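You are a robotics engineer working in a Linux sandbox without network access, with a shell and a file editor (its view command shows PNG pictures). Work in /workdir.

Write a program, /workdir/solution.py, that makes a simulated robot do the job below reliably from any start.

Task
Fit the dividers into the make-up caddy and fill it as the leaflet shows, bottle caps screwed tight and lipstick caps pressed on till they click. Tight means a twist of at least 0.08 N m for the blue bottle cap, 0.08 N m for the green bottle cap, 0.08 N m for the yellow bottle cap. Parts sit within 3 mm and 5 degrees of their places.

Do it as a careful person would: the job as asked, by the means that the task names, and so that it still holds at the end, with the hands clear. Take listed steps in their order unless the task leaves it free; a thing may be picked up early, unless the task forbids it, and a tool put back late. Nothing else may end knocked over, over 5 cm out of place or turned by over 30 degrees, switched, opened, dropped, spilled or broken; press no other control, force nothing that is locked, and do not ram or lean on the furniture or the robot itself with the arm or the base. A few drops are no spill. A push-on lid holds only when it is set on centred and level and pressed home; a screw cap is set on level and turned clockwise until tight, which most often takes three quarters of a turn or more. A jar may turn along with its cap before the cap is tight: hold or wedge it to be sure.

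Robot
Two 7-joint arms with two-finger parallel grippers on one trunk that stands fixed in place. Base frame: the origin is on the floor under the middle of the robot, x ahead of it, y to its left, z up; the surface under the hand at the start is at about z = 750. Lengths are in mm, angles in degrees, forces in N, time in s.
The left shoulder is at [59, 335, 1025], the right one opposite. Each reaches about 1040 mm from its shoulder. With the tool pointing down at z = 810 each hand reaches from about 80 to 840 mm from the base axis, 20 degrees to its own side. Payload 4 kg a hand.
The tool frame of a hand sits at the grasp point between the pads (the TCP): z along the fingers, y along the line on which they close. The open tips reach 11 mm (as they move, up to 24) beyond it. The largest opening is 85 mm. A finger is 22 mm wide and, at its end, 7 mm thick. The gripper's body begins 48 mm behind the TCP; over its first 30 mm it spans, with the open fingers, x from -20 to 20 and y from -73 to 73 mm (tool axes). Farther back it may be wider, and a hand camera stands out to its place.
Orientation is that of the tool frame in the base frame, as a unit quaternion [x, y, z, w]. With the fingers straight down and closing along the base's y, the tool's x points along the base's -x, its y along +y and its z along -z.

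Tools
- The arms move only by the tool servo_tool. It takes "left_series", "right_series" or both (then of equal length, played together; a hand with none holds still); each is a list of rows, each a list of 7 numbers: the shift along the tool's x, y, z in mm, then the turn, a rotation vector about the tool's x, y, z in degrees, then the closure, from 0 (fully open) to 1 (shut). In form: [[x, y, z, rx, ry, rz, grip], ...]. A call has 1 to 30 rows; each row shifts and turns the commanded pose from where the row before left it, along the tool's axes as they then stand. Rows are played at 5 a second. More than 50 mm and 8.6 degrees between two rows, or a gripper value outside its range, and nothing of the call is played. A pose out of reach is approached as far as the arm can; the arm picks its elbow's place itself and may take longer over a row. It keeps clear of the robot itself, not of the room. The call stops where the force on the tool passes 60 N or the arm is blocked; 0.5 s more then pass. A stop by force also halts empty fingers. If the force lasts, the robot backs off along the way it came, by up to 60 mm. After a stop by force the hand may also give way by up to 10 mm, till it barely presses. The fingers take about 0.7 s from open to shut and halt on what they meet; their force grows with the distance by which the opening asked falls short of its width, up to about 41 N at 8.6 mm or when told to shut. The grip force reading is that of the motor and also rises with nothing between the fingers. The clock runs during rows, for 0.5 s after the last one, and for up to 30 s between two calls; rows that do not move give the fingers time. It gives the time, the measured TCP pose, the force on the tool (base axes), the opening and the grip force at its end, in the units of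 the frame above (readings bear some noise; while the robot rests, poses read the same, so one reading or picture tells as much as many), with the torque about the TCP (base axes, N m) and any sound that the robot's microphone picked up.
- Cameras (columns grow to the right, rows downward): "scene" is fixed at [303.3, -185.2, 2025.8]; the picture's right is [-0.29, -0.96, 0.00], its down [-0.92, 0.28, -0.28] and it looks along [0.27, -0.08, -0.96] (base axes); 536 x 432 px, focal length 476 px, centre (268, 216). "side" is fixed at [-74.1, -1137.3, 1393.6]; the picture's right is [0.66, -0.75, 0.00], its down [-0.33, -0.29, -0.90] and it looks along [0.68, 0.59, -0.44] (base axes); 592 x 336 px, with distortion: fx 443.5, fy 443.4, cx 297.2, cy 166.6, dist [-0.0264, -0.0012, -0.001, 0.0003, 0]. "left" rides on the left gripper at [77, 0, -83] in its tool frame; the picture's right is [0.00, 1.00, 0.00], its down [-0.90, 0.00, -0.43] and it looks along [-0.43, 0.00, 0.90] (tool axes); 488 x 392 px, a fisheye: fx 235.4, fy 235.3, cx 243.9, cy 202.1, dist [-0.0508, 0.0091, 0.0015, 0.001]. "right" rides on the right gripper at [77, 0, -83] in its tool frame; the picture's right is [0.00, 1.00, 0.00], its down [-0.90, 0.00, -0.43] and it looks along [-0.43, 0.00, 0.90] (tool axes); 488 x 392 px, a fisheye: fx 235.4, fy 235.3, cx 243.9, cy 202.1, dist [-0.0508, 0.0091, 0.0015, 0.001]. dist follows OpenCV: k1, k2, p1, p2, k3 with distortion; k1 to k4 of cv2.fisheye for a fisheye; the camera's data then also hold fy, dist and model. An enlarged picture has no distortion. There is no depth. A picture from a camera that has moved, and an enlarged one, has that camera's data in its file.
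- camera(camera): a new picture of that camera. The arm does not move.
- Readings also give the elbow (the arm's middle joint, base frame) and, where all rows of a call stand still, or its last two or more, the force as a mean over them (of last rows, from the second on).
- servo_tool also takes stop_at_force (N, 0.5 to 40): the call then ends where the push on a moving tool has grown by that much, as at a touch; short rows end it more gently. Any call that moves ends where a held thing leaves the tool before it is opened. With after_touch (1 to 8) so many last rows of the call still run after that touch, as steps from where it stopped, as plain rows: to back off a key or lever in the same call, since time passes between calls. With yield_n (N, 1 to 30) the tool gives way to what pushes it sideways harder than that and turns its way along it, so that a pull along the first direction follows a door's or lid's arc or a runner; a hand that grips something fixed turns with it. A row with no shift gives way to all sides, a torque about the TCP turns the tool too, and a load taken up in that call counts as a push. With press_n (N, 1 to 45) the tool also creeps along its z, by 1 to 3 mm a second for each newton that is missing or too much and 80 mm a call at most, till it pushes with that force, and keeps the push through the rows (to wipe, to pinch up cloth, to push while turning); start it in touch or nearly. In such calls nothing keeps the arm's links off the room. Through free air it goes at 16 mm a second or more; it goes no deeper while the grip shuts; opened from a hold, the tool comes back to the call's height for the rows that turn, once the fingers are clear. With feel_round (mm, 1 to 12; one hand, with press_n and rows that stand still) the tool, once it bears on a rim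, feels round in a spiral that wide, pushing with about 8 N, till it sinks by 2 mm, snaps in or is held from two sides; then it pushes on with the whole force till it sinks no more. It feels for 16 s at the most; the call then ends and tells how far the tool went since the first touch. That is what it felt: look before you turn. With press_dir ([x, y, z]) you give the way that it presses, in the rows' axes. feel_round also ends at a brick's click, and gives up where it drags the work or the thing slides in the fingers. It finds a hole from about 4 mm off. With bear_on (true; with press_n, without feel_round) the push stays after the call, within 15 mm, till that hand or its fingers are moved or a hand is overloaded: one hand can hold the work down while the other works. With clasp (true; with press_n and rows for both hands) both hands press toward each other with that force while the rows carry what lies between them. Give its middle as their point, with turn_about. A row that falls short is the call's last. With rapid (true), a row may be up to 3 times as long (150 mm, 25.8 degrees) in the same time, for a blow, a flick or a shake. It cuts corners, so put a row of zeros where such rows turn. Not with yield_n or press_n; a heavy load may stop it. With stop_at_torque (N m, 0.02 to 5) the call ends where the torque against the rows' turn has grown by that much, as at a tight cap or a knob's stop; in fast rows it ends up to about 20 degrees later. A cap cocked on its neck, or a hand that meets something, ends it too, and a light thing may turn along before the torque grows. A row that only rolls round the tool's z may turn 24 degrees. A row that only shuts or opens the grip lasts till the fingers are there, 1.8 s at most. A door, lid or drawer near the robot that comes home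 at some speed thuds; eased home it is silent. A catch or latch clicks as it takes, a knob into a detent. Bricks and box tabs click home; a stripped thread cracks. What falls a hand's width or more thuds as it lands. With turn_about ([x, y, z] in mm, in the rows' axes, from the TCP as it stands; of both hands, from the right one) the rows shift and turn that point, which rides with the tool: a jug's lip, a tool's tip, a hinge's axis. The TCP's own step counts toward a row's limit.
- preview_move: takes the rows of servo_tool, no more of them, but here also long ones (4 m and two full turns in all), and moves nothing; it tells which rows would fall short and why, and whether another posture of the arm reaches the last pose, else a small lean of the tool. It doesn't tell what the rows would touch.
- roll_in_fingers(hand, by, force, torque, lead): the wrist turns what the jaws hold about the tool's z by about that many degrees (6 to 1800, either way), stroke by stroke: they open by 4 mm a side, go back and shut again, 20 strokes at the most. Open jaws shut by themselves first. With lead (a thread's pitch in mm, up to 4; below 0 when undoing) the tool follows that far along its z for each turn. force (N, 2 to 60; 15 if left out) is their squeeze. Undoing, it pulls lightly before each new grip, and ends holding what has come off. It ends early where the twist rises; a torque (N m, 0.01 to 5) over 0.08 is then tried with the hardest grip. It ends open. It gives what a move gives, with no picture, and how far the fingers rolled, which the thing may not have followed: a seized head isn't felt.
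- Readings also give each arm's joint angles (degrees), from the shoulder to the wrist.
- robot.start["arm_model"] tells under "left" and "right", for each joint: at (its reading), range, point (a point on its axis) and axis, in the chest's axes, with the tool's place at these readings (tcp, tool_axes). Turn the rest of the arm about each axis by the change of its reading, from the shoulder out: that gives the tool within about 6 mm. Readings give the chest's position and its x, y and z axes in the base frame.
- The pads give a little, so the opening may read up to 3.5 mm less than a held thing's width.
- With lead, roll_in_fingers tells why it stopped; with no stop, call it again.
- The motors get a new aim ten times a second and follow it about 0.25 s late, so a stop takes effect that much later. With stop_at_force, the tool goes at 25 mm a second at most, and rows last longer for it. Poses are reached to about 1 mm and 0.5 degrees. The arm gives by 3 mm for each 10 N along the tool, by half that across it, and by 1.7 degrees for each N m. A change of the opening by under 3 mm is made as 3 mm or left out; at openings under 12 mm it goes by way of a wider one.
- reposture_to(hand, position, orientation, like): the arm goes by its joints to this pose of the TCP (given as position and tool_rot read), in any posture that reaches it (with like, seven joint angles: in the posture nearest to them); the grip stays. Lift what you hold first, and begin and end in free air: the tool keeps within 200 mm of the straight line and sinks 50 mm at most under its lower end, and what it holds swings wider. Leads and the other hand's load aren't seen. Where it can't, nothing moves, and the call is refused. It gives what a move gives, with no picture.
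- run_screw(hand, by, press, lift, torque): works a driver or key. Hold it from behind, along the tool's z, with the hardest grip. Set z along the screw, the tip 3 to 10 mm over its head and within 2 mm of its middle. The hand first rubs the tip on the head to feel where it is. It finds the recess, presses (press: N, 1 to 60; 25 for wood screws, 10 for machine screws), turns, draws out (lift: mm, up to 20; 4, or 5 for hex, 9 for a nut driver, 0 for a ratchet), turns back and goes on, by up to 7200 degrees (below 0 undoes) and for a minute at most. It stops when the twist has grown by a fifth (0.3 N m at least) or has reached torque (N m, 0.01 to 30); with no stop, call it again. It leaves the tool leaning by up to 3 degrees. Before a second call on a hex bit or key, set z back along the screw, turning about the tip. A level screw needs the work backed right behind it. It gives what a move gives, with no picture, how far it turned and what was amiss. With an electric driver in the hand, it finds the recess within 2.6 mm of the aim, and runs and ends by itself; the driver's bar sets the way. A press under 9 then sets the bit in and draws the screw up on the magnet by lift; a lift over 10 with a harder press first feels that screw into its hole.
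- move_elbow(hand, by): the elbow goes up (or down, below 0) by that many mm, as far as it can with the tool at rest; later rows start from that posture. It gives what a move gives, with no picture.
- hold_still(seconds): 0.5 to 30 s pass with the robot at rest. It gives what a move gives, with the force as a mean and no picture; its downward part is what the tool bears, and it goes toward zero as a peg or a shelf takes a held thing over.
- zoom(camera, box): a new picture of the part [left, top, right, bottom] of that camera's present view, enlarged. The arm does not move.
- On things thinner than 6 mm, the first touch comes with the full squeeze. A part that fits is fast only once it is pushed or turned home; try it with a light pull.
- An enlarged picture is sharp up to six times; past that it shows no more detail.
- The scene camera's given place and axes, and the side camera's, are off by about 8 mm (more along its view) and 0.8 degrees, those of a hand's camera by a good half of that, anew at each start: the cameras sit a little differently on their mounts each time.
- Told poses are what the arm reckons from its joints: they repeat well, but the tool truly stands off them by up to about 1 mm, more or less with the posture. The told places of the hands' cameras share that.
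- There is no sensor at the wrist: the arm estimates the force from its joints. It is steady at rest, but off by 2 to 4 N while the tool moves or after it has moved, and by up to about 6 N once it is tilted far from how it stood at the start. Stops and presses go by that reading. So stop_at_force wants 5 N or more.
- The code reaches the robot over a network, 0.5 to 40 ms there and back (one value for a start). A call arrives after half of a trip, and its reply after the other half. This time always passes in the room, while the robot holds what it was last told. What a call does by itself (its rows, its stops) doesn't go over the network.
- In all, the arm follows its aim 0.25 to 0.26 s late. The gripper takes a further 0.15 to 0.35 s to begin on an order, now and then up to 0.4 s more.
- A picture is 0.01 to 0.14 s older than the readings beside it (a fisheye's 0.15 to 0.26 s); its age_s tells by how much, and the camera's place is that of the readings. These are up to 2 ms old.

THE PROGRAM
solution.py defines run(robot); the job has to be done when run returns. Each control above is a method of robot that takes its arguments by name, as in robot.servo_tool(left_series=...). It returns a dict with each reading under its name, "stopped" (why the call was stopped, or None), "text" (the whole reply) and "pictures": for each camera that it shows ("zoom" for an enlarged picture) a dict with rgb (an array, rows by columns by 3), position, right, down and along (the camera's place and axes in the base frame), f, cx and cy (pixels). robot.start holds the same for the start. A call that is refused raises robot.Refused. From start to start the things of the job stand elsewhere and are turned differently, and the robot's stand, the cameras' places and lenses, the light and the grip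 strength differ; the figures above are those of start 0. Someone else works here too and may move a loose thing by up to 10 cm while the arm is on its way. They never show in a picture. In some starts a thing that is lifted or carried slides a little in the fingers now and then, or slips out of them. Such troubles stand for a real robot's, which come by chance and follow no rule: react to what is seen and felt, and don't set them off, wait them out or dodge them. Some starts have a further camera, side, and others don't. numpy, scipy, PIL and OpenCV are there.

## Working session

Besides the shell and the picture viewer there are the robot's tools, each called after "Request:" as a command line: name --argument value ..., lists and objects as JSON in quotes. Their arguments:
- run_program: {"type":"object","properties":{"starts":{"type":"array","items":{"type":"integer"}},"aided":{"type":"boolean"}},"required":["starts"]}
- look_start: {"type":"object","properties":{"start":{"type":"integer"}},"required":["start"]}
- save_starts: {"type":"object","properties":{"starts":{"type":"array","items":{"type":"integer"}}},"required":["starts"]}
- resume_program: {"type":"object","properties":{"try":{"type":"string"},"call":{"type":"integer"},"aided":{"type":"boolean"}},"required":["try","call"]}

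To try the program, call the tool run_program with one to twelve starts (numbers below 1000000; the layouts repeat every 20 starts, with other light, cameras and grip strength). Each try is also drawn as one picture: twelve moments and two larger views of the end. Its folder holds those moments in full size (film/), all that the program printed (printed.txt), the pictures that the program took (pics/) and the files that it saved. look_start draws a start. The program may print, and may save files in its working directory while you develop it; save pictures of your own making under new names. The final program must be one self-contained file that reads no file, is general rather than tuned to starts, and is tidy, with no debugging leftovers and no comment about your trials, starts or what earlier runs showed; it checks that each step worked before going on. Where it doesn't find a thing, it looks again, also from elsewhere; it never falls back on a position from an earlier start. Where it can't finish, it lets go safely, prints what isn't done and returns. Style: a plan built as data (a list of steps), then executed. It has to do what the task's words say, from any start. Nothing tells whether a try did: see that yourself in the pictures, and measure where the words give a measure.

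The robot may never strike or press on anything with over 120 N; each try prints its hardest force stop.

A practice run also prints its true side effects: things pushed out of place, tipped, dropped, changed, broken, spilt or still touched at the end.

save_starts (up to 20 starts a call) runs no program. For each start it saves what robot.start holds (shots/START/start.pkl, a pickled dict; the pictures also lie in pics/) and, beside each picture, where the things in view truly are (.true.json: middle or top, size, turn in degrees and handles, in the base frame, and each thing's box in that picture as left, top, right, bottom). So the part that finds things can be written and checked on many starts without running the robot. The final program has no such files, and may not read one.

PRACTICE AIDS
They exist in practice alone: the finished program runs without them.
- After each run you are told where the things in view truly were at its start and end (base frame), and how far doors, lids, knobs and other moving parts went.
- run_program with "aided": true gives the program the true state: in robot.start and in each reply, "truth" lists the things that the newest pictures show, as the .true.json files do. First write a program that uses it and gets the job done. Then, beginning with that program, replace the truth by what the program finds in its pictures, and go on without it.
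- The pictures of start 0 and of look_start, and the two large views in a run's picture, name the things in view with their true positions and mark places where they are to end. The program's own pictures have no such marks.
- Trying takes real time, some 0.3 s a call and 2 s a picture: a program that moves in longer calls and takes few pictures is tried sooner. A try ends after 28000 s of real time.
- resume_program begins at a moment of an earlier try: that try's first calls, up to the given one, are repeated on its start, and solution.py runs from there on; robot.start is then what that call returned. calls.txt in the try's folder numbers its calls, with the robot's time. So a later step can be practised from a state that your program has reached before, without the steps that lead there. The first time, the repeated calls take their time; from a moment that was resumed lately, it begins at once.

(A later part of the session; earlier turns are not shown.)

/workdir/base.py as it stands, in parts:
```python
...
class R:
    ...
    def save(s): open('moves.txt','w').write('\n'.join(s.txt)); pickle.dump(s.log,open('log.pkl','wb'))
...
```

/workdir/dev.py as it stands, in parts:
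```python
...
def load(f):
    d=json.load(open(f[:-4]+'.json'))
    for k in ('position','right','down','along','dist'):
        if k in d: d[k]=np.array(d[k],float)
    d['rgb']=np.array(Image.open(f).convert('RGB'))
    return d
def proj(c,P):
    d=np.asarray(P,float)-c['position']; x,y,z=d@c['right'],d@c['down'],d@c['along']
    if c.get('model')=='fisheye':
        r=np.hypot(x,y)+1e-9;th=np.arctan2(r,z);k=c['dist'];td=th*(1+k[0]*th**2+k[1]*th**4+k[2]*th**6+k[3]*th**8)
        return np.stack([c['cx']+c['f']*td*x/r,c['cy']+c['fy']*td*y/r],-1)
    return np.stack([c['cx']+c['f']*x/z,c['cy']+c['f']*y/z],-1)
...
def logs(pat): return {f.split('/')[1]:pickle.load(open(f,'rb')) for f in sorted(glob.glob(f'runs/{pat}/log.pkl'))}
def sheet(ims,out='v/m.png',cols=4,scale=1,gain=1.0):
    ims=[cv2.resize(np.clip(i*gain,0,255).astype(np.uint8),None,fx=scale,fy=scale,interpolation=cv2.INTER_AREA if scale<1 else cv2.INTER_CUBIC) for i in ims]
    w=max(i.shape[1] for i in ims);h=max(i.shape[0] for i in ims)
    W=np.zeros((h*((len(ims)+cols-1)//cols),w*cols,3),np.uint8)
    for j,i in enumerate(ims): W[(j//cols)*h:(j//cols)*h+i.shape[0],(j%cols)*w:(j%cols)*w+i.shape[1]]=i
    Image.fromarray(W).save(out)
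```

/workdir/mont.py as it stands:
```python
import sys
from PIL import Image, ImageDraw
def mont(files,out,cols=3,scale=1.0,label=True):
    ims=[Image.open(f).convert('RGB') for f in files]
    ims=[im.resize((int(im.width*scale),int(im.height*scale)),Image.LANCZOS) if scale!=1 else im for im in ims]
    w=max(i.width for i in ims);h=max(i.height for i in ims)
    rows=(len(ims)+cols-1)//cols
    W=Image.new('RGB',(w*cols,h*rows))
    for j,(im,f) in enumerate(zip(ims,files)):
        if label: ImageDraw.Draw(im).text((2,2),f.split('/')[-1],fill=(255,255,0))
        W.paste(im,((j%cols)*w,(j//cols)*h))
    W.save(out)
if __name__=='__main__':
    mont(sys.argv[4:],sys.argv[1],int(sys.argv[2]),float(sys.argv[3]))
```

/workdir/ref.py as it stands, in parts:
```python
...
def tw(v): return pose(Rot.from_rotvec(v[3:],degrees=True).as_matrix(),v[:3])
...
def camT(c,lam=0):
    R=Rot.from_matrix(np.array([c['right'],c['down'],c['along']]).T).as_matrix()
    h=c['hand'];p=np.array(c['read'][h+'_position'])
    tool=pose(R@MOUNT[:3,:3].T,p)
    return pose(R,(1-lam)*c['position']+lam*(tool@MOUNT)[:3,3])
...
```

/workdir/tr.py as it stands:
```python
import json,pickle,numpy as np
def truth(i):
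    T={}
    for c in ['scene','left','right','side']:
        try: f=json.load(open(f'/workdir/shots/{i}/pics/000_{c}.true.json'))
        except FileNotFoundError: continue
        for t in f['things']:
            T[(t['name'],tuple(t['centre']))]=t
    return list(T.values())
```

```bash
cd /workdir && cat fing.py && cat ref.py && cat solution.py
```

```text
from ref import *
names='xp zp yv yp zv xf zf yg zr hh'.split()
G0=np.array([10,-48,8,17,-50,10.1,10.1,1.4,-26.5,0.])
def segs(g,h):
    xp,zp,yv,yp,zv,xf,zf,yg,zr,hh=g;zt=11;h=h+hh
    L=lambda a,b,s:np.array(a)*(1-s)+np.array(b)*s
    S=[((6,h,zt),(-6,h,zt),(0,-1,0.)),((-11,h,zt-6),(-11,h,zr+2),(0,-1,0)),((-11,h+1,zr),(-11,h+3.5,zr),(0,0,-1)),
       ((xf,h+1.5,zf),(xf,h+5,zf),(0,0,1)),((xp,yv+1,zp),(xp,yp-1,zp),(0,0,1)),(L((xp,0,zv),(xp,yv,zp),.25),L((xp,0,zv),(xp,yv,zp),.85),(0,0,1)),
       ((xp,yp,zp-.8),(xp,yp,zp-2.2),(0,1,0)),((11,h+yg,zt-6),(11,h+yg,zr+2),(0,1,0)),((11,h+2.3,zr),(11,h+5.5,zr),(0,0,1))]
    n=[10,16,4,4,8,6,3,12,4]
    P=[];D=[];O=[];K=[]
    for m in (1,-1):
        for j,((a,b,o),k) in enumerate(zip(S,n)):
            for s in np.linspace(0,1,k): P.append(L(a,b,s)*[1,m,1]);D.append((np.array(b)-a)*[1,m,1]);O.append(np.array(o)*[1,m,1]);K.append(j)
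    return np.array(P),np.array(D),np.array(O),np.array(K)
def measure(c,x,g,L):
    P,D,O,K=segs(g,42.6);Tc=MOUNT@tw(x[:6]);uv=pj(c,Tc,P);d=pj(c,Tc,P+.01*D)-uv;n=np.stack([d[:,1],-d[:,0]],1);n/=np.linalg.norm(n,axis=1)[:,None]
    n*=np.sign(((pj(c,Tc,P+.1*O)-uv)*n).sum(1))[:,None]
    s,p=profiles(c['rgb'].astype(np.float32).mean(2),uv,n,L+4,1)
    gr=gaussian_filter1d(p,1.5,axis=1,order=1)[:,8:-8]*2
    off,st=peak(s[8:-8],gr)
    ok=(st>2)&(abs(off)<L-.4)
    if L>6: ok&=K<7
    return uv+off[:,None]*n,n,ok,K
def resid(c,x,g,q,n): return ((pj(c,MOUNT@tw(x[:6]),segs(g,42.6)[0])-q)*n).sum(1)+x[6]
def cal(c,g,x0=None):
    best=None
    for z in ((0,-8,8) if x0 is None else (0,)):
        x=np.array([0,0,z,0,0,0,0.]) if x0 is None else x0
        for L in ((50,30,15,8,4,3) if x0 is None else (4,3)):
            q,n,ok,K=measure(c,x,g,L);P=segs(g,42.6)[0]
            f=lambda x:np.r_[(((pj(c,MOUNT@tw(x[:6]),P)-q)*n).sum(1)+x[6])[ok],x/[4,4,8,.6,.6,.6,.5]*L/6]
            x=least_squares(f,x,loss='cauchy',f_scale=L/5,max_nfev=15).x
        r=resid(c,x,g,q,n);sc=(ok&(abs(r)<1.5)).sum()
        if best is None or sc>best[0]: best=(sc,x,q,n,ok,K,r)
    return best
if __name__=='__main__':
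    A=logs('0*')
    cs=[(k,c) for k,L in A.items() for c in L if c['tag']=='finger' and c['read'][c['hand']+'_grip_width']>80]
    g=G0.copy();X=[None]*len(cs)
    for it in range(4):
        B=[cal(c,g,x if it>1 else None) for (k,c),x in zip(cs,X)];X=[b[1] for b in B]
        def f(v):
            P=segs(v[:10],42.6)[0];xs=v[10:].reshape(-1,7)
            return np.concatenate([np.r_[(((pj(c,MOUNT@tw(x[:6]),P)-b[2])*b[3]).sum(1)+x[6])[b[4]],x/[4,4,8,.6,.6,.6,.5]*.25] for (k,c),x,b in zip(cs,xs,B)]+[(v[:10]-G0)*[.1,.1,.1,.1,.1,1,1,.1,.1,3]])
        o=least_squares(f,np.r_[g,np.ravel(X)],loss='cauchy',f_scale=.5,max_nfev=25);g=o.x[:10];X=list(o.x[10:].reshape(-1,7))
        print(dict(zip(names,g.round(2).tolist())),1.48*np.median(abs(o.fun)))
    B=[cal(c,g,x) for (k,c),x in zip(cs,X)]
    for (k,c),b in zip(cs,B): print(k,c['hand'],b[0],b[1],round(1.48*np.median(abs(b[6][b[4]])),2))
    X=np.array([b[1] for b in B]);print(X.mean(0),X.std(0))
    print([np.round([np.median(np.concatenate([b[6][b[4]&(b[5]==j)] for b in B])),np.std([np.median(b[6][(b[5]==j)]) for b in B])],2) for j in range(9)])
    pickle.dump(({(k,c['hand']):b[1] for (k,c),b in zip(cs,B)},g),open('cal.pkl','wb'))
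    ims=[]
    for (k,c),b in list(zip(cs,B))[:4]:
        im=cv2.resize(c['rgb'],None,fx=2,fy=2)
        for u in pj(c,MOUNT@tw(b[1][:6]),segs(g,42.6)[0]): cv2.circle(im,tuple(int(v) for v in u*2),1,(255,0,0),-1)
        ims.append(im[100:760])
    sheet(ims,cols=2,gain=1.3,scale=.8)
"""offline reference calibration"""
from dev import *
from scipy.spatial.transform import Rotation as Rot
from scipy.optimize import least_squares
from scipy.ndimage import map_coordinates, gaussian_filter1d
np.set_printoptions(precision=2,suppress=True,linewidth=170)
def pose(R=np.eye(3),t=(0,0,0)):
    T=np.eye(4);T[:3,:3]=R;T[:3,3]=t;return T
def tw(v): return pose(Rot.from_rotvec(v[3:],degrees=True).as_matrix(),v[:3])
inv=np.linalg.inv
def ap(T,P): return P@T[:3,:3].T+T[:3,3]
a_=np.radians(25.5)
MOUNT=pose(np.array([[0,1,0],[-np.cos(a_),0,-np.sin(a_)],[-np.sin(a_),0,np.cos(a_)]]).T,[77,0,-83])
def camT(c,lam=0):
    R=Rot.from_matrix(np.array([c['right'],c['down'],c['along']]).T).as_matrix()
    h=c['hand'];p=np.array(c['read'][h+'_position'])
    tool=pose(R@MOUNT[:3,:3].T,p)
    return pose(R,(1-lam)*c['position']+lam*(tool@MOUNT)[:3,3])
def pj(c,Tc,P,fs=1):
    d=ap(inv(Tc),P)
    return np.stack([c['cx']+fs*c['f']*d[:,0]/d[:,2],c['cy']+fs*c['f']*d[:,1]/d[:,2]],-1)
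def rbox(sx,sy,z0,z1,rc,rt,rb,n=5):
    V=[]
    prof=[(rt*(1-np.cos(a)),z1-rt*(1-np.sin(a))) for a in np.linspace(0,np.pi/2,n)]+[(rb*(1-np.cos(a)),z0+rb*(1-np.sin(a))) for a in np.linspace(0,np.pi/2,n)]
    for ins,z in prof:
        for k,(mx,my) in enumerate(((1,1),(-1,1),(-1,-1),(1,-1))):
            for a in np.linspace(0,np.pi/2,n)+k*np.pi/2:
                V.append([mx*(sx/2-rc)+(rc-ins)*np.cos(a),my*(sy/2-rc)+(rc-ins)*np.sin(a),z])
    return np.array(V)
def outline(c,Tc,V,step=6,minlen=25):
    uv=pj(c,Tc,V);h=cv2.convexHull(uv.astype(np.float32),returnPoints=False).ravel()
    I=[];S=[];N=[];ctr=uv[h].mean(0)
    for a,b in zip(h,np.roll(h,-1)):
        d=uv[b]-uv[a];L=np.linalg.norm(d)
        if L<minlen: continue
        n=np.array([d[1],-d[0]])/L
        if n@(uv[a]-ctr)<0:n=-n
        k=int(L/step)
        for s in (np.arange(k)+.5)/k: I.append((a,b));S.append(s);N.append(n)
    return np.array(I),np.array(S)[:,None],np.array(N)
def profiles(img,uv,n,L,half=2):
    s=np.arange(-L,L+.01,.5);t=np.stack([-n[:,1],n[:,0]],1);acc=0
    for k in range(-half,half+1):
        q=uv[:,None]+s[None,:,None]*n[:,None]+k*t[:,None]-.5
        acc=acc+cv2.remap(img,q[...,0].astype(np.float32),q[...,1].astype(np.float32),cv2.INTER_LINEAR,borderMode=cv2.BORDER_REPLICATE)
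    return s,acc/(2*half+1)
def peak(s,g):
    k=np.clip(g.argmax(1),1,len(s)-2);i=np.arange(len(g));a,b,c=g[i,k-1],g[i,k],g[i,k+1]
    return s[k]+.5*np.clip(.5*(a-c)/np.minimum(a-2*b+c,-1e-9),-1,1),b
def matedge(c,uv,n,L):
    img=c['rgb'].astype(np.float32)
    s,p=profiles(img,uv,n,L+8)
    g=-gaussian_filter1d(p[...,0],2,axis=1,order=1)*2
    sm=gaussian_filter1d(p,2,axis=1);out=np.roll(sm,-8,1);ins=np.roll(sm,8,1)
    r=lambda x:x[...,0]/(x[...,1]+1)
    ok=(r(ins)-r(out)>.12)&(out[...,1]>.25*ins[...,1])&(r(ins)<1.25)&(r(out)<.9)&(ins[...,2]>.6*ins[...,1])&(out[...,2]>.7*out[...,1])&(out[...,2]<1.15*out[...,1])
    g=(g*ok)[:,16:-16]
    d,st=peak(s[16:-16],g)
    return d,(st>3)&(uv.min(1)>5)&(uv.max(1)<483)
def solve(views,C0,lam=0,free=(),edge=matedge,shape=(6.5,2,2),Ls=(30,20,10,5,3,3)):
    x=np.zeros(18);x[6:12]=0;x[12:]=[0,0,*shape,lam]
    idx=list(range(12))+[12]+[dict(f=13,rc=14,rt=15,rb=16,lam=17)[k] for k in free]
    def model(x): return ap(C0@tw(x[6:12]),rbox(138,84,0,38,*x[14:17]))
    cams=[(camT(c,0),camT(c,1)) for c in views]
    def cam(i,x):
        T=cams[i][0].copy();T[:3,3]+=x[17]*(cams[i][1][:3,3]-T[:3,3]);return T@tw(x[:6])
    for L in Ls:
        V=model(x);M=[]
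        for i,c in enumerate(views):
            I,S,N=outline(c,cam(i,x),V);P=V[I[:,0]]*(1-S)+V[I[:,1]]*S;uv=pj(c,cam(i,x),P,1+x[13])
            d,ok=edge(c,uv,N,L);M.append((I[ok],S[ok],N[ok],(uv+d[:,None]*N)[ok]))
        def res(y):
            z=x.copy();z[idx]=y;V=model(z)
            return np.concatenate([((pj(c,cam(i,z),V[I[:,0]]*(1-S)+V[I[:,1]]*S,1+z[13])-q)*N).sum(1)+z[12] for i,(c,(I,S,N,q)) in enumerate(zip(views,M))]+[z[[8,9,10]]*[3,20,20]])
        o=least_squares(res,x[idx],loss='cauchy',f_scale=max(.7,L/8),x_scale='jac');x[idx]=o.x
    return x,1.48*np.median(abs(o.fun)),len(o.fun),M
if __name__=='__main__':
    from tr import truth
    for k,L in logs('009_*').items():
        t=truth(int(k.split('start')[1]))[0];C0=pose(Rot.from_euler('z',t['yaw'],degrees=True).as_matrix(),np.array(t['centre'])-[0,0,19])
        for h in ('left','right'):
            vs=[c for c in L if c['tag']=='mat' and c['hand']==h]
            for lam,fr in ((0,()),(1,()),(0,('lam','rt','rb'))):
                x,e,n,M=solve(vs,C0,lam,fr);print(k,h,x,round(e,2),n)
import numpy as np, time, pickle
from scipy.spatial.transform import Rotation as Rot
def ori(yaw,tilt=0):
    return Rot.from_euler('z',yaw,degrees=True)*Rot.from_quat([0,1,0,0])*Rot.from_euler('y',tilt,degrees=True)
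class R:
    def __init__(s,robot):
        s.r=robot; s.last=robot.start; s.g={'left':0,'right':0}; s.yt={'left':(0,0),'right':(0,0)}
        s.cmd={h:s.pose(h) for h in s.g}; s.log=[]; s.txt=[]
    def pose(s,h): return np.array(s.last[h+'_position']),Rot.from_quat(s.last[h+'_tool_rot'])
    def rows(s,h,rows,**kw):
        rows=[[float(x) for x in r] for r in rows]
        for k in range(0,len(rows),30):
            s.last=s.r.servo_tool(**{h+'_series':rows[k:k+30]},**kw)
    def go(s,h,p,yaw,tilt=0,g=None,step=40,still=2,**kw):
        p0,q0=s.cmd[h]; p=np.array(p,float); y0,t0=s.yt[h]
        if g is not None: s.g[h]=g
        n=int(max(1,np.ceil(np.linalg.norm(p-p0)/step),np.ceil(np.hypot(yaw-y0,tilt-t0)/7)))
        rows=[];qq=q0
        for i in range(1,n+1):
            q=ori(y0+(yaw-y0)*i/n,t0+(tilt-t0)*i/n)
            rows.append(list(qq.inv().apply((p-p0)/n))+list((qq.inv()*q).as_rotvec(degrees=True))+[s.g[h]])
            qq=q
        rows+=[[0]*6+[s.g[h]]]*still
        s.rows(h,rows,**kw); s.yt[h]=(yaw,tilt); s.cmd[h]=(p,q)
        s.err(h,p,q,'go')
        if s.last['stopped'] or np.linalg.norm(s.pose(h)[0]-p)>3: s.cmd[h]=s.pose(h)
    def grip(s,h,w):
        s.g[h]=float(np.clip(1-w/85.2,0,1)); s.rows(h,[[0]*6+[s.g[h]]])
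    def err(s,h,p,q,tag):
        s.txt.append(str((tag,h,s.last['time'],s.last['stopped'],np.round(s.pose(h)[0]-p,1),np.round((q.inv()*s.pose(h)[1]).as_rotvec(degrees=True),2),s.last[h+'_joint angles'][6],s.last[h+'_grip_width'],s.last[h+'_ft_force'])))
        if np.linalg.norm(s.pose(h)[0]-p)>3 and not s.last['stopped']: print('short',h,p,s.yt[h])
    def shot(s,h,box=None,tag=''):
        s.last=s.r.hold_still(seconds=.5)
        o=s.r.zoom(camera=h,box=[int(b) for b in box]) if box is not None else s.r.camera(camera=h)
        c=o['pictures']['zoom' if box is not None else h]
        s.log.append(dict(c,hand=h,tag=tag,read={k:v for k,v in s.last.items() if k not in('pictures','text')}))
    def zoom(s,h,P,rad,tag=''):
        p,q=s.pose(h); d=q.inv().apply(np.array(P)-p)-[77,0,-83]
        x,y,z=d[1],d@[-.902,0,-.431],d@[-.431,0,.902]
        r=np.hypot(x,y);th=np.arctan2(r,z);td=th*(1-.0508*th**2+.0091*th**4)
        u,v=243.9+235.4*td*x/r,202.1+235.4*td*y/r; half=235*np.arcsin(min(.9,rad/np.linalg.norm(d)))
        s.shot(h,[max(0,u-half),max(0,v-half),min(488,u+half),min(392,v+half)],tag)
    def save(s): open('moves.txt','w').write('\n'.join(s.txt)); pickle.dump(s.log,open('log.pkl','wb'))
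def T(robot,name): return [t for t in robot.start['truth'] if t['name']==name]
def run(robot):
    a=R(robot)
    c=T(robot,'cream make-up caddy')[0]; C=np.array(c['centre']); cy=np.radians(c['yaw'])
    S={'left':1,'right':-1}
    for h,m in S.items(): a.go(h,[480,220 if m>0 else -300,960],0,-25); a.shot(h,None,'survey')
    for h,m in S.items():
        a.go(h,[480,40 if m>0 else -80,960],0,-25); a.shot(h,None,'survey')
        a.go(h,[500,110*m,960],90*m,0)
        a.go(h,[590,30 if m>0 else -110,960],180*m,15); a.shot(h,None,'survey')
        a.go(h,[590,210 if m>0 else -310,960],180*m,15); a.shot(h,None,'survey')
        a.go(h,[400,200*m,900],90*m,30)
        a.go(h,[360,100*m,820],90*m,35)
        for w in (85,30):
            a.grip(h,w); a.shot(h,[124,192,364,382] if w>40 else [154,180,334,370],'finger')
        a.shot(h,None,'fingerfull')
        a.grip(h,85)
        a.go(h,[400,150*m,900],90*m,0)
        d=C[:2]-[59,335*m]; az=np.degrees(np.arctan2(d[1],d[0]))
        if np.linalg.norm(d)<655:
            for psi,t,z in ((40,0,860),(130,0,860),(130,25,880),(220,0,860),(220,-20,850),(310,0,860)):
                yaw=az+psi*m; off=-np.array([np.cos(np.radians(yaw)),np.sin(np.radians(yaw))])*(-30 if t>=0 else 0)
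                a.go(h,[C[0]+off[0],C[1]+off[1],z],yaw,t); a.zoom(h,C+[0,0,10],88,'mat')
        a.go(h,[380,330*m,930],180*m,0)
    h='left' if C[1]>-20 else 'right'; m=S[h]
    n=np.array([-np.sin(cy),np.cos(cy),0]); sh=np.array([59,335*m,0])
    sg=1 if np.linalg.norm(C+n-sh)<np.linalg.norm(C-n-sh) else -1
    W=C+sg*39.5*n; az=np.degrees(np.arctan2(*(W-sh)[[1,0]]))
    yaw=m*(((m*(c['yaw']-az))-90)%180+90)+az
    if np.linalg.norm((W-sh)[:2])<715:
        a.go(h,[W[0],W[1],870],yaw); a.grip(h,25)
        a.go(h,[W[0],W[1],795],yaw,step=15)
        a.grip(h,0)
        a.go(h,[W[0],W[1],870],yaw,step=25)
        y2=90*m if abs(yaw-90*m)<abs(yaw-270*m) else 270*m
        n2=Rot.from_euler('z',y2-yaw,degrees=True).apply(sg*n)*39.5
        a.go(h,[380+n2[0],0,870],y2)
        a.go(h,[380+n2[0],0,796],y2)
        a.go(h,[380+n2[0],0,780],y2,step=2,stop_at_force=6,still=0)
        a.grip(h,25)
        a.go(h,[380+n2[0],0,870],y2)
        for h in (h,'left' if h=='right' else 'right'):
            m=S[h]
            for yaw in (270,180,90,0):
                off=30*np.array([np.cos(np.radians(yaw*m)),np.sin(np.radians(yaw*m))])
                a.go(h,[380+off[0],off[1],855],yaw*m); a.zoom(h,[380,0,780],88,'desk')
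            a.go(h,[380,330*m,930],90*m,0)
    a.save()
```

```bash
cd /workdir && ls runs runs/005_start0 runs/005_start0/pics | head -100; ls start0/pics; python3 - <<'E'
from tr import truth
for t in truth(0): print(t)
E
```

```text
runs:
002_start1
003_start0
004_start0
005_start0
006_start0
007_start0
008_start0
009_start11
009_start15
009_start2
011_start10
011_start12
011_start13
011_start17
011_start21
011_start5
011_start7
011_start8

runs/005_start0:
calls.txt
film
film.png
pics
printed.txt
solution.py

runs/005_start0/pics:
000_left.json
000_left.png
000_right.json
000_right.png
000_scene.json
000_scene.png
000_side.json
000_side.png
002_left.json
002_left.png
003_zoom.json
003_zoom.png
005_left.json
005_left.png
006_zoom.json
006_zoom.png
009_left.json
009_left.png
010_zoom.json
010_zoom.png
012_left.json
012_left.png
013_zoom.json
013_zoom.png
016_left.json
016_left.png
017_zoom.json
017_zoom.png
019_left.json
019_left.png
020_zoom.json
020_zoom.png
022_left.json
022_left.png
023_zoom.json
023_zoom.png
026_right.json
026_right.png
027_zoom.json
027_zoom.png
029_right.json
029_right.png
030_zoom.json
030_zoom.png
000_left.json
000_left.png
000_right.json
000_right.png
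000_scene.json
000_scene.png
000_side.json
000_side.png
{'name': 'cream make-up caddy', 'centre': [613.0, -8.0, 775.0], 'size': [138.0, 84.0, 38.0], 'yaw': 97.0, 'tilt': 0, 'foot_top_z': [756.0, 794.0], 'box': [147, 157, 197, 187]}
{'name': 'long pink divider', 'centre': [756.0, 247.0, 780.0], 'size': [4.0, 127.0, 36.0], 'yaw': -93.0, 'tilt': 0, 'foot_top_z': [762.0, 798.0], 'box': [148, 129, 179, 147]}
{'name': 'short pink divider', 'centre': [754.0, 199.0, 780.0], 'size': [4.0, 73.0, 36.0], 'yaw': -93.0, 'tilt': 0, 'foot_top_z': [762.0, 798.0], 'box': [162, 134, 180, 149]}
{'name': 'short pink divider', 'centre': [752.0, 151.0, 780.0], 'size': [4.0, 73.0, 36.0], 'yaw': -93.0, 'tilt': 0, 'foot_top_z': [762.0, 798.0], 'box': [169, 138, 188, 152]}
{'name': 'red lipstick', 'centre': [545.0, 282.0, 791.0], 'size': [23.0, 23.0, 71.0], 'yaw': -18.0, 'tilt': 0, 'foot_top_z': [756.0, 827.0], 'box': [102, 140, 111, 160]}
{'name': 'orange lipstick', 'centre': [620.0, 112.0, 791.0], 'size': [23.0, 23.0, 71.0], 'yaw': -112.0, 'tilt': 0, 'foot_top_z': [756.0, 827.0], 'box': [148, 146, 157, 164]}
{'name': 'purple lipstick', 'centre': [780.0, -51.0, 791.0], 'size': [23.0, 23.0, 71.0], 'yaw': -65.0, 'tilt': 0, 'foot_top_z': [756.0, 827.0], 'box': [218, 145, 225, 166]}
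{'name': 'blue lotion bottle', 'centre': [786.0, -302.0, 792.0], 'size': [33.0, 33.0, 73.0], 'yaw': 108.0, 'tilt': 0, 'foot_top_z': [756.0, 829.0], 'box': [270, 165, 284, 190]}
{'name': 'green lotion bottle', 'centre': [547.0, -312.0, 792.0], 'size': [33.0, 33.0, 73.0], 'yaw': -108.0, 'tilt': 0, 'foot_top_z': [756.0, 829.0], 'box': [208, 195, 226, 223]}
{'name': 'yellow lotion bottle', 'centre': [694.0, -87.0, 792.0], 'size': [33.0, 33.0, 73.0], 'yaw': -90.0, 'tilt': 0, 'foot_top_z': [756.0, 829.0], 'box': [200, 155, 215, 178]}
{'name': 'red lipstick cap', 'centre': [693.0, -371.0, 773.0], 'size': [23.0, 23.0, 35.0], 'yaw': 135.0, 'tilt': 0, 'foot_top_z': [756.0, 791.0], 'box': [267, 193, 275, 208]}
{'name': 'orange lipstick cap', 'centre': [647.0, -211.0, 773.0], 'size': [23.0, 23.0, 35.0], 'yaw': -115.0, 'tilt': 0, 'foot_top_z': [756.0, 791.0], 'box': [218, 182, 226, 196]}
{'name': 'purple lipstick cap', 'centre': [559.0, -380.0, 773.0], 'size': [23.0, 23.0, 35.0], 'yaw': 82.0, 'tilt': 0, 'foot_top_z': [756.0, 791.0], 'box': [234, 213, 243, 229]}
{'name': 'blue bottle cap', 'centre': [709.0, -155.0, 766.0], 'size': [26.0, 26.0, 20.0], 'yaw': -21.0, 'tilt': 0, 'foot_top_z': [756.0, 776.0], 'box': [221, 173, 230, 182]}
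{'name': 'green bottle cap', 'centre': [584.0, 189.0, 766.0], 'size': [26.0, 26.0, 20.0], 'yaw': -168.0, 'tilt': 0, 'foot_top_z': [756.0, 776.0], 'box': [127, 156, 136, 164]}
{'name': 'yellow bottle cap', 'centre': [753.0, -211.0, 766.0], 'size': [26.0, 26.0, 20.0], 'yaw': 115.0, 'tilt': 0, 'foot_top_z': [756.0, 776.0], 'box': [244, 174, 253, 183]}
```

View /workdir/start0/pics/000_scene.png

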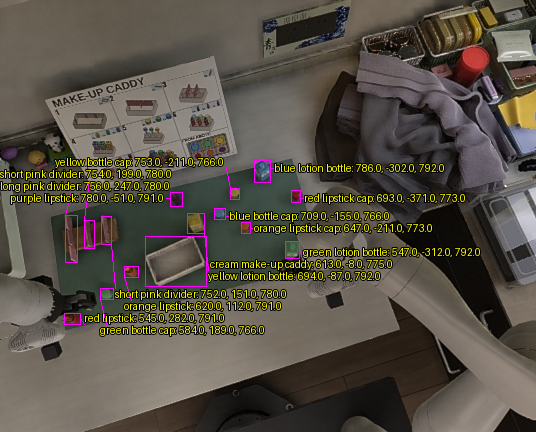

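```bash
cd /workdir && python3 mont.py v/m.png 3 1 runs/005_start0/pics/0*_zoom.png && python3 - <<'E'
from dev import *
A=logs('009_start15')
for k,L in A.items():
    sheet([c['rgb'] for c in L if c['tag']=='survey'],out='v/s.png',cols=4,gain=1.3)
E
```

```text
(no output)
```

View /workdir/v/m.png

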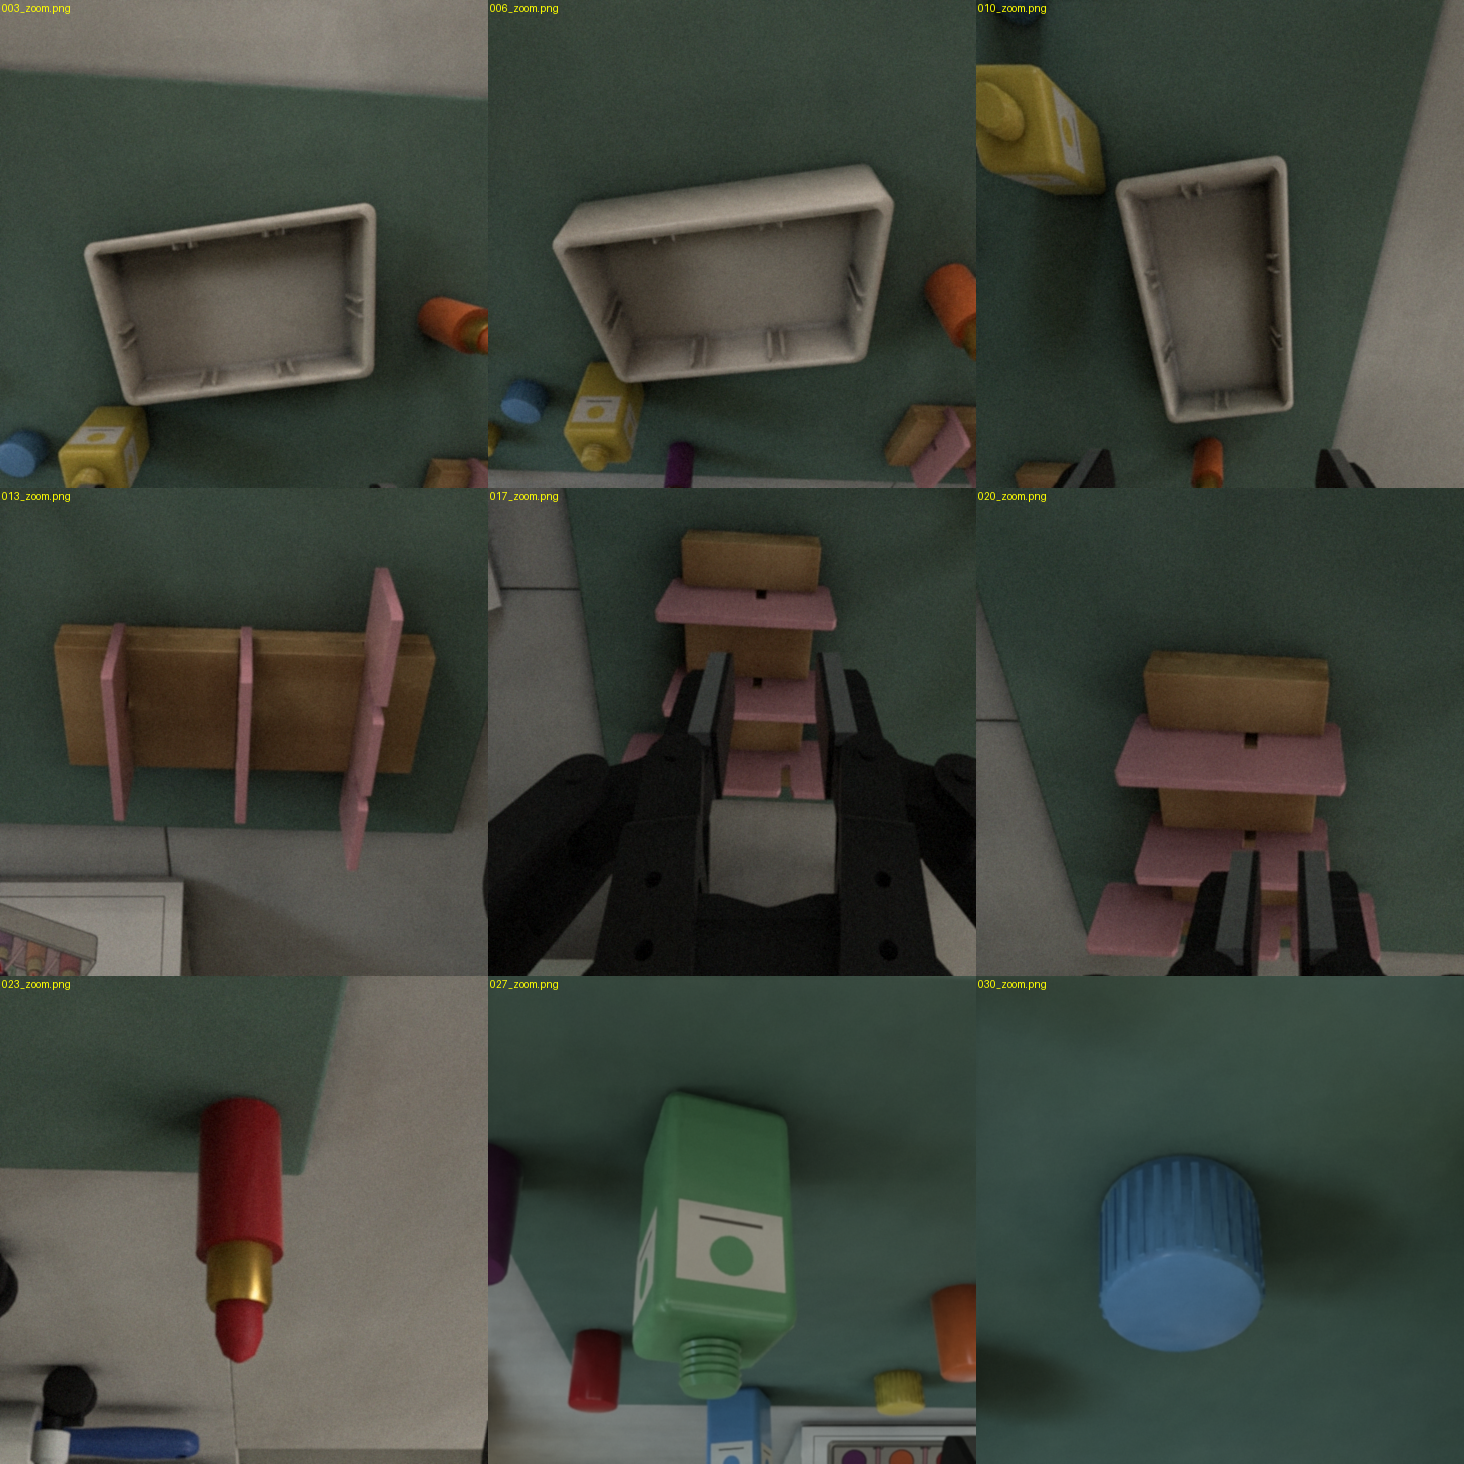

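View /workdir/v/s.png

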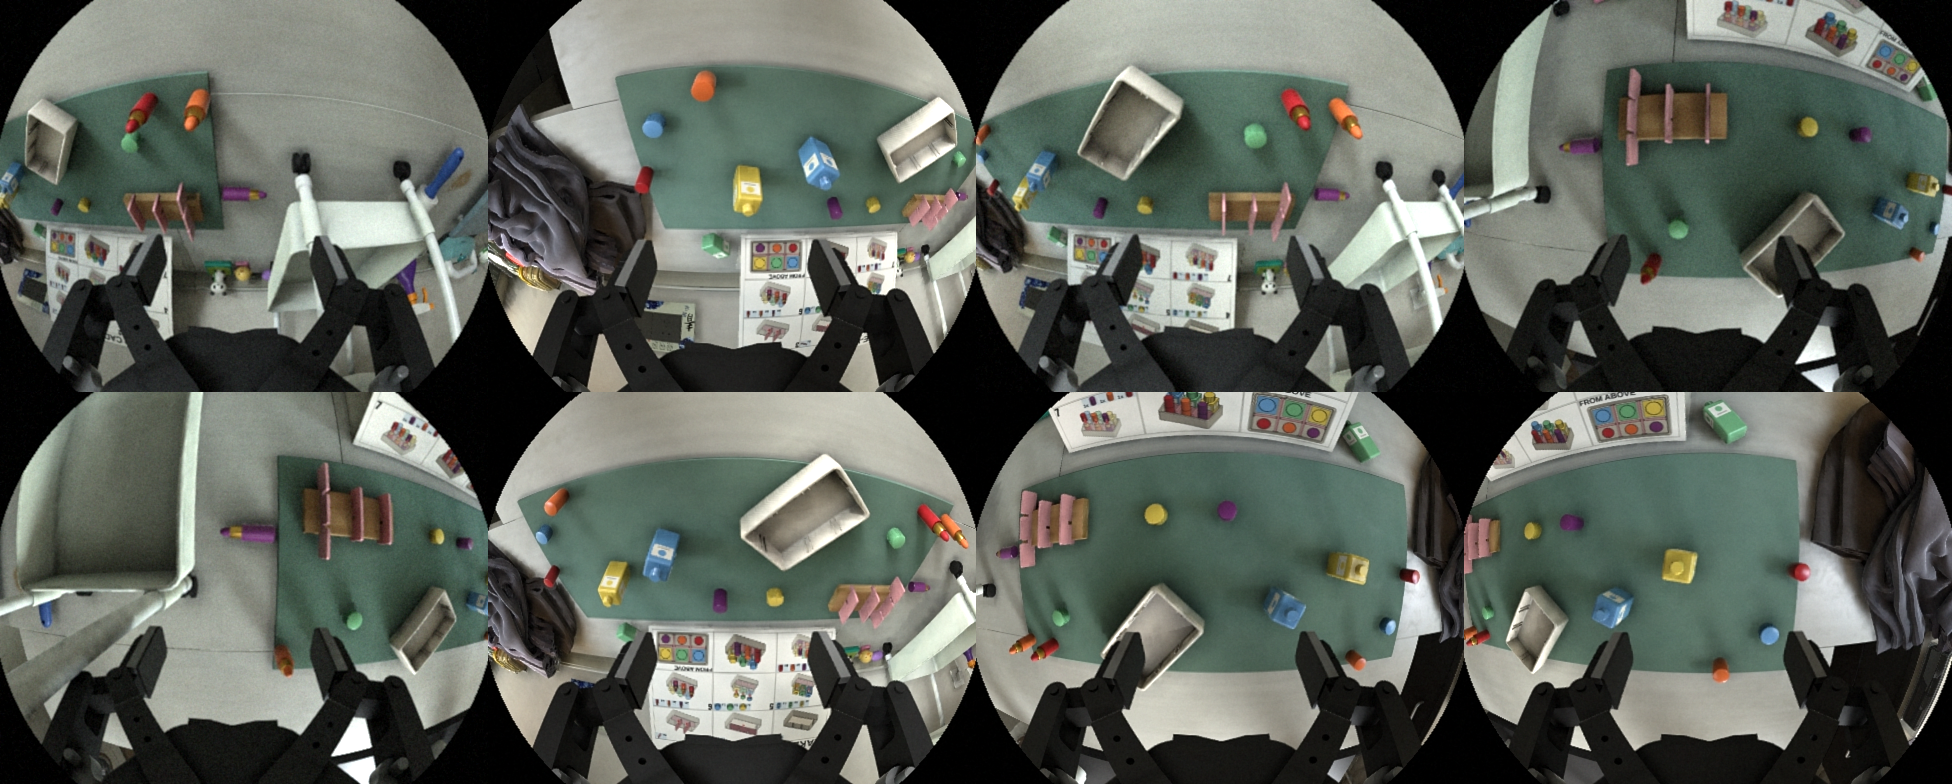

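```bash
cd /workdir && python3 - <<'E'
from dev import *
A=logs('0*')
ims=[]
for k,L in A.items():
    d=[c['rgb'] for c in L if c['tag']=='desk']
    if d: ims.append(d[len(ims)%len(d)])
print(len(ims))
sheet(ims[:8],out='v/s.png',cols=4,gain=1.2)
import pickle
s=pickle.load(open('shots/0/start.pkl','rb'))
print(s['arm_model']['left'])
print(s['pictures']['left'].keys())
E
```

```text
10
{'at': [-10.7, 29.24, -46.91, 76.54, 21.05, 83.05, 145.09], 'range': [[-175.0, 175.0], [-126.0, 126.0], [-175.0, 175.0], [2.0, 145.0], [-175.0, 175.0], [-117.0, 117.0], [-175.0, 175.0]], 'point': [[60.0, 330.0, -128.4], [59.0, 335.3, 0.0], [158.8, 360.6, 183.6], [256.6, 374.7, 369.4], [422.9, 251.0, 346.4], [509.0, 190.6, 333.5], [508.8, 190.5, 166.1]], 'axis': [[0.0, 0.0, -1.0], [-0.1857, 0.9826, 0.0], [0.48, 0.0907, 0.8726], [0.4993, 0.7896, -0.3567], [0.8133, -0.5691, -0.1214], [0.5733, 0.8193, -0.0003], [-0.0005, 0.0, -1.0]], 'slides': [False, False, False, False, False, False, False], 'tcp': [508.7, 190.5, 24.0], 'tool_axes': [[-1.0, 0.0013, 0.0005], [0.0013, 1.0, 0.0], [-0.0005, 0.0, -1.0]]}
dict_keys(['position', 'right', 'down', 'along', 'f', 'cx', 'cy', 'fy', 'dist', 'model', 'age_s', 'rgb'])
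```

View /workdir/v/s.png

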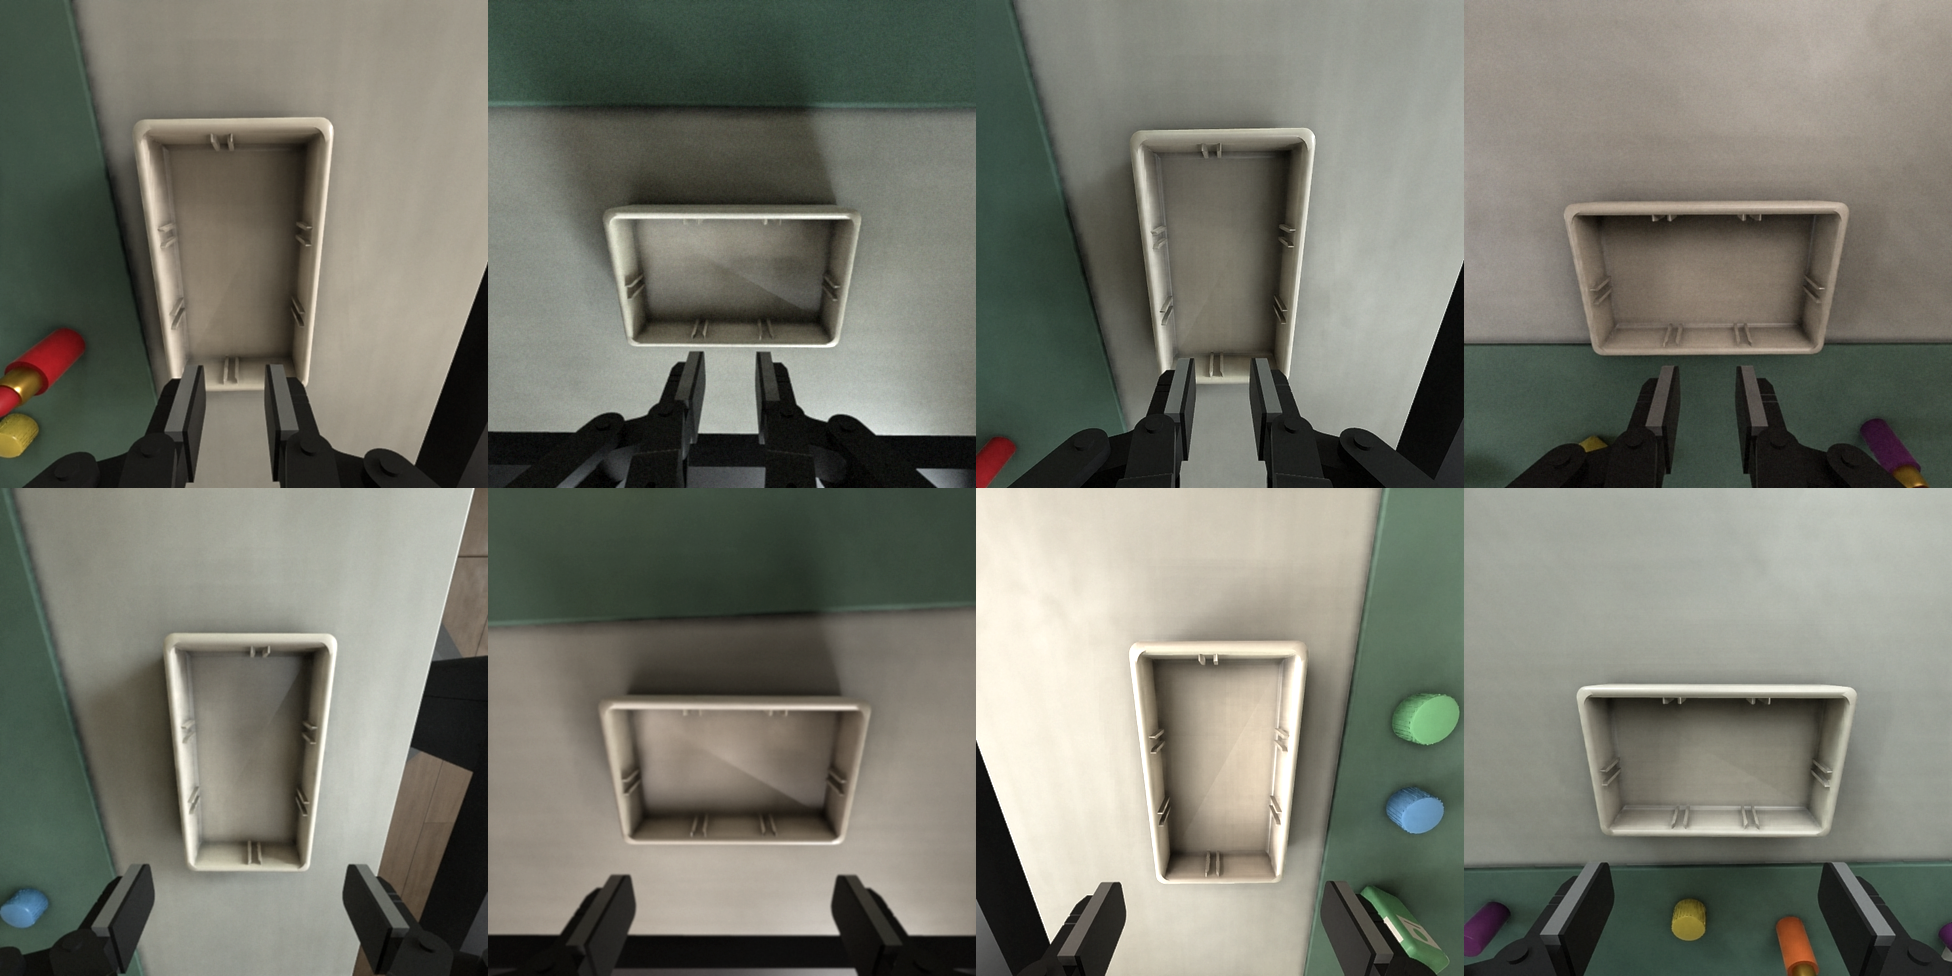

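```bash
cd /workdir && cat > col.py <<'E'
from ref import *
from tr import truth
cal,g=pickle.load(open('cal.pkl','rb'))
A=logs('0*')
def cam(k,c):
    T=camT(c)@tw(cal[(k,c['hand'])][:6]);d=dict(c);d['position']=T[:3,3];d['right'],d['down'],d['along']=T[:3,:3].T;return d
def white(L,h):
    c=[c for c in L if c['tag']=='finger' and c['hand']==h][0]
    return np.median(c['rgb'][20:200,150:340].reshape(-1,3),0)
from collections import defaultdict
S=defaultdict(list)
for k,L in A.items():
    T=truth(int(k.split('start')[1])%20)
    for c in L:
        if c['tag']!='survey': continue
        w=white(L,c['hand']);cc=cam(k,c);img=cv2.GaussianBlur(c['rgb'].astype(np.float32),(0,0),.7)
        for t in T:
            if t['tilt']>3: continue
            n=t['name'];p=np.array(t['centre'],float);z0,z1=t['foot_top_z']
            if 'caddy' in n:
                a=np.radians(t['yaw']);pts=[('cream',p+[-np.sin(a)*39.5*s,np.cos(a)*39.5*s,19]) for s in (1,-1)]
                pts+=[('mat',p+[-np.sin(a)*s,np.cos(a)*s,-19]) for s in (70,-70)]
            elif 'divider' in n: pts=[('pink',p+[10,0,14]),('wood',p+[0,-22,-2])]
            elif 'lipstick cap' in n or 'bottle cap' in n: pts=[(n.split()[0],p+[0,0,d]) for d in (-4,0,6)]
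            elif 'lipstick' in n: pts=[(n.split()[0],p+[0,0,-22]),('gold',p+[0,0,9])]
            else: pts=[(n.split()[0],p+[0,0,d]) for d in (-28,22)]
            for nm,P in pts:
                if np.linalg.norm(P-cc['position'])>400: continue
                u,v=proj(cc,P)
                if np.hypot(u-244,v-202)<215 and 0<v<240:
                    S[nm].append(np.r_[img[int(v),int(u)]/w])
    print(k,white(L,'left'),white(L,'right'))
pickle.dump(dict(S),open('v/col.pkl','wb'))
im=np.full((900,900,3),255,np.uint8)
for n,v in S.items():
    v=np.array(v);hsv=cv2.cvtColor(v[None].astype(np.float32),cv2.COLOR_RGB2HSV)[0];h=hsv[:,0].copy()
    if n in('red','pink','orange','cream'):h[h>180]-=360
    q=lambda x:np.percentile(x,[3,15,50,85,97])
    print(n,len(v),'H',q(h).round(0),'S',q(hsv[:,1]),'V',q(hsv[:,2]))
    for x,(hh,s,_) in zip(v,hsv):
        cv2.circle(im,(int(450+430*s*np.cos(np.radians(hh))),int(450-430*s*np.sin(np.radians(hh)))),2,tuple(int(a) for a in np.clip(np.median(v,0)*150,0,255)),-1)
cv2.circle(im,(450,450),430,(0,0,0));cv2.circle(im,(450,450),215,(0,0,0))
Image.fromarray(im).save('v/s.png')
E
python3 col.py
```

```text
Traceback (most recent call last):
  File "/workdir/col.py", line 32, in <module>
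    print(k,white(L,'left'),white(L,'right'))
            ~~~~~^^^^^^^^^^
  File "/workdir/col.py", line 8, in white
    c=[c for c in L if c['tag']=='finger' and c['hand']==h][0]
      ~~~~~~~~~~~~~~~~~~~~~~~~~~~~~~~~~~~~~~~~~~~~~~~~~~~~~^^^
IndexError: list index out of range
```

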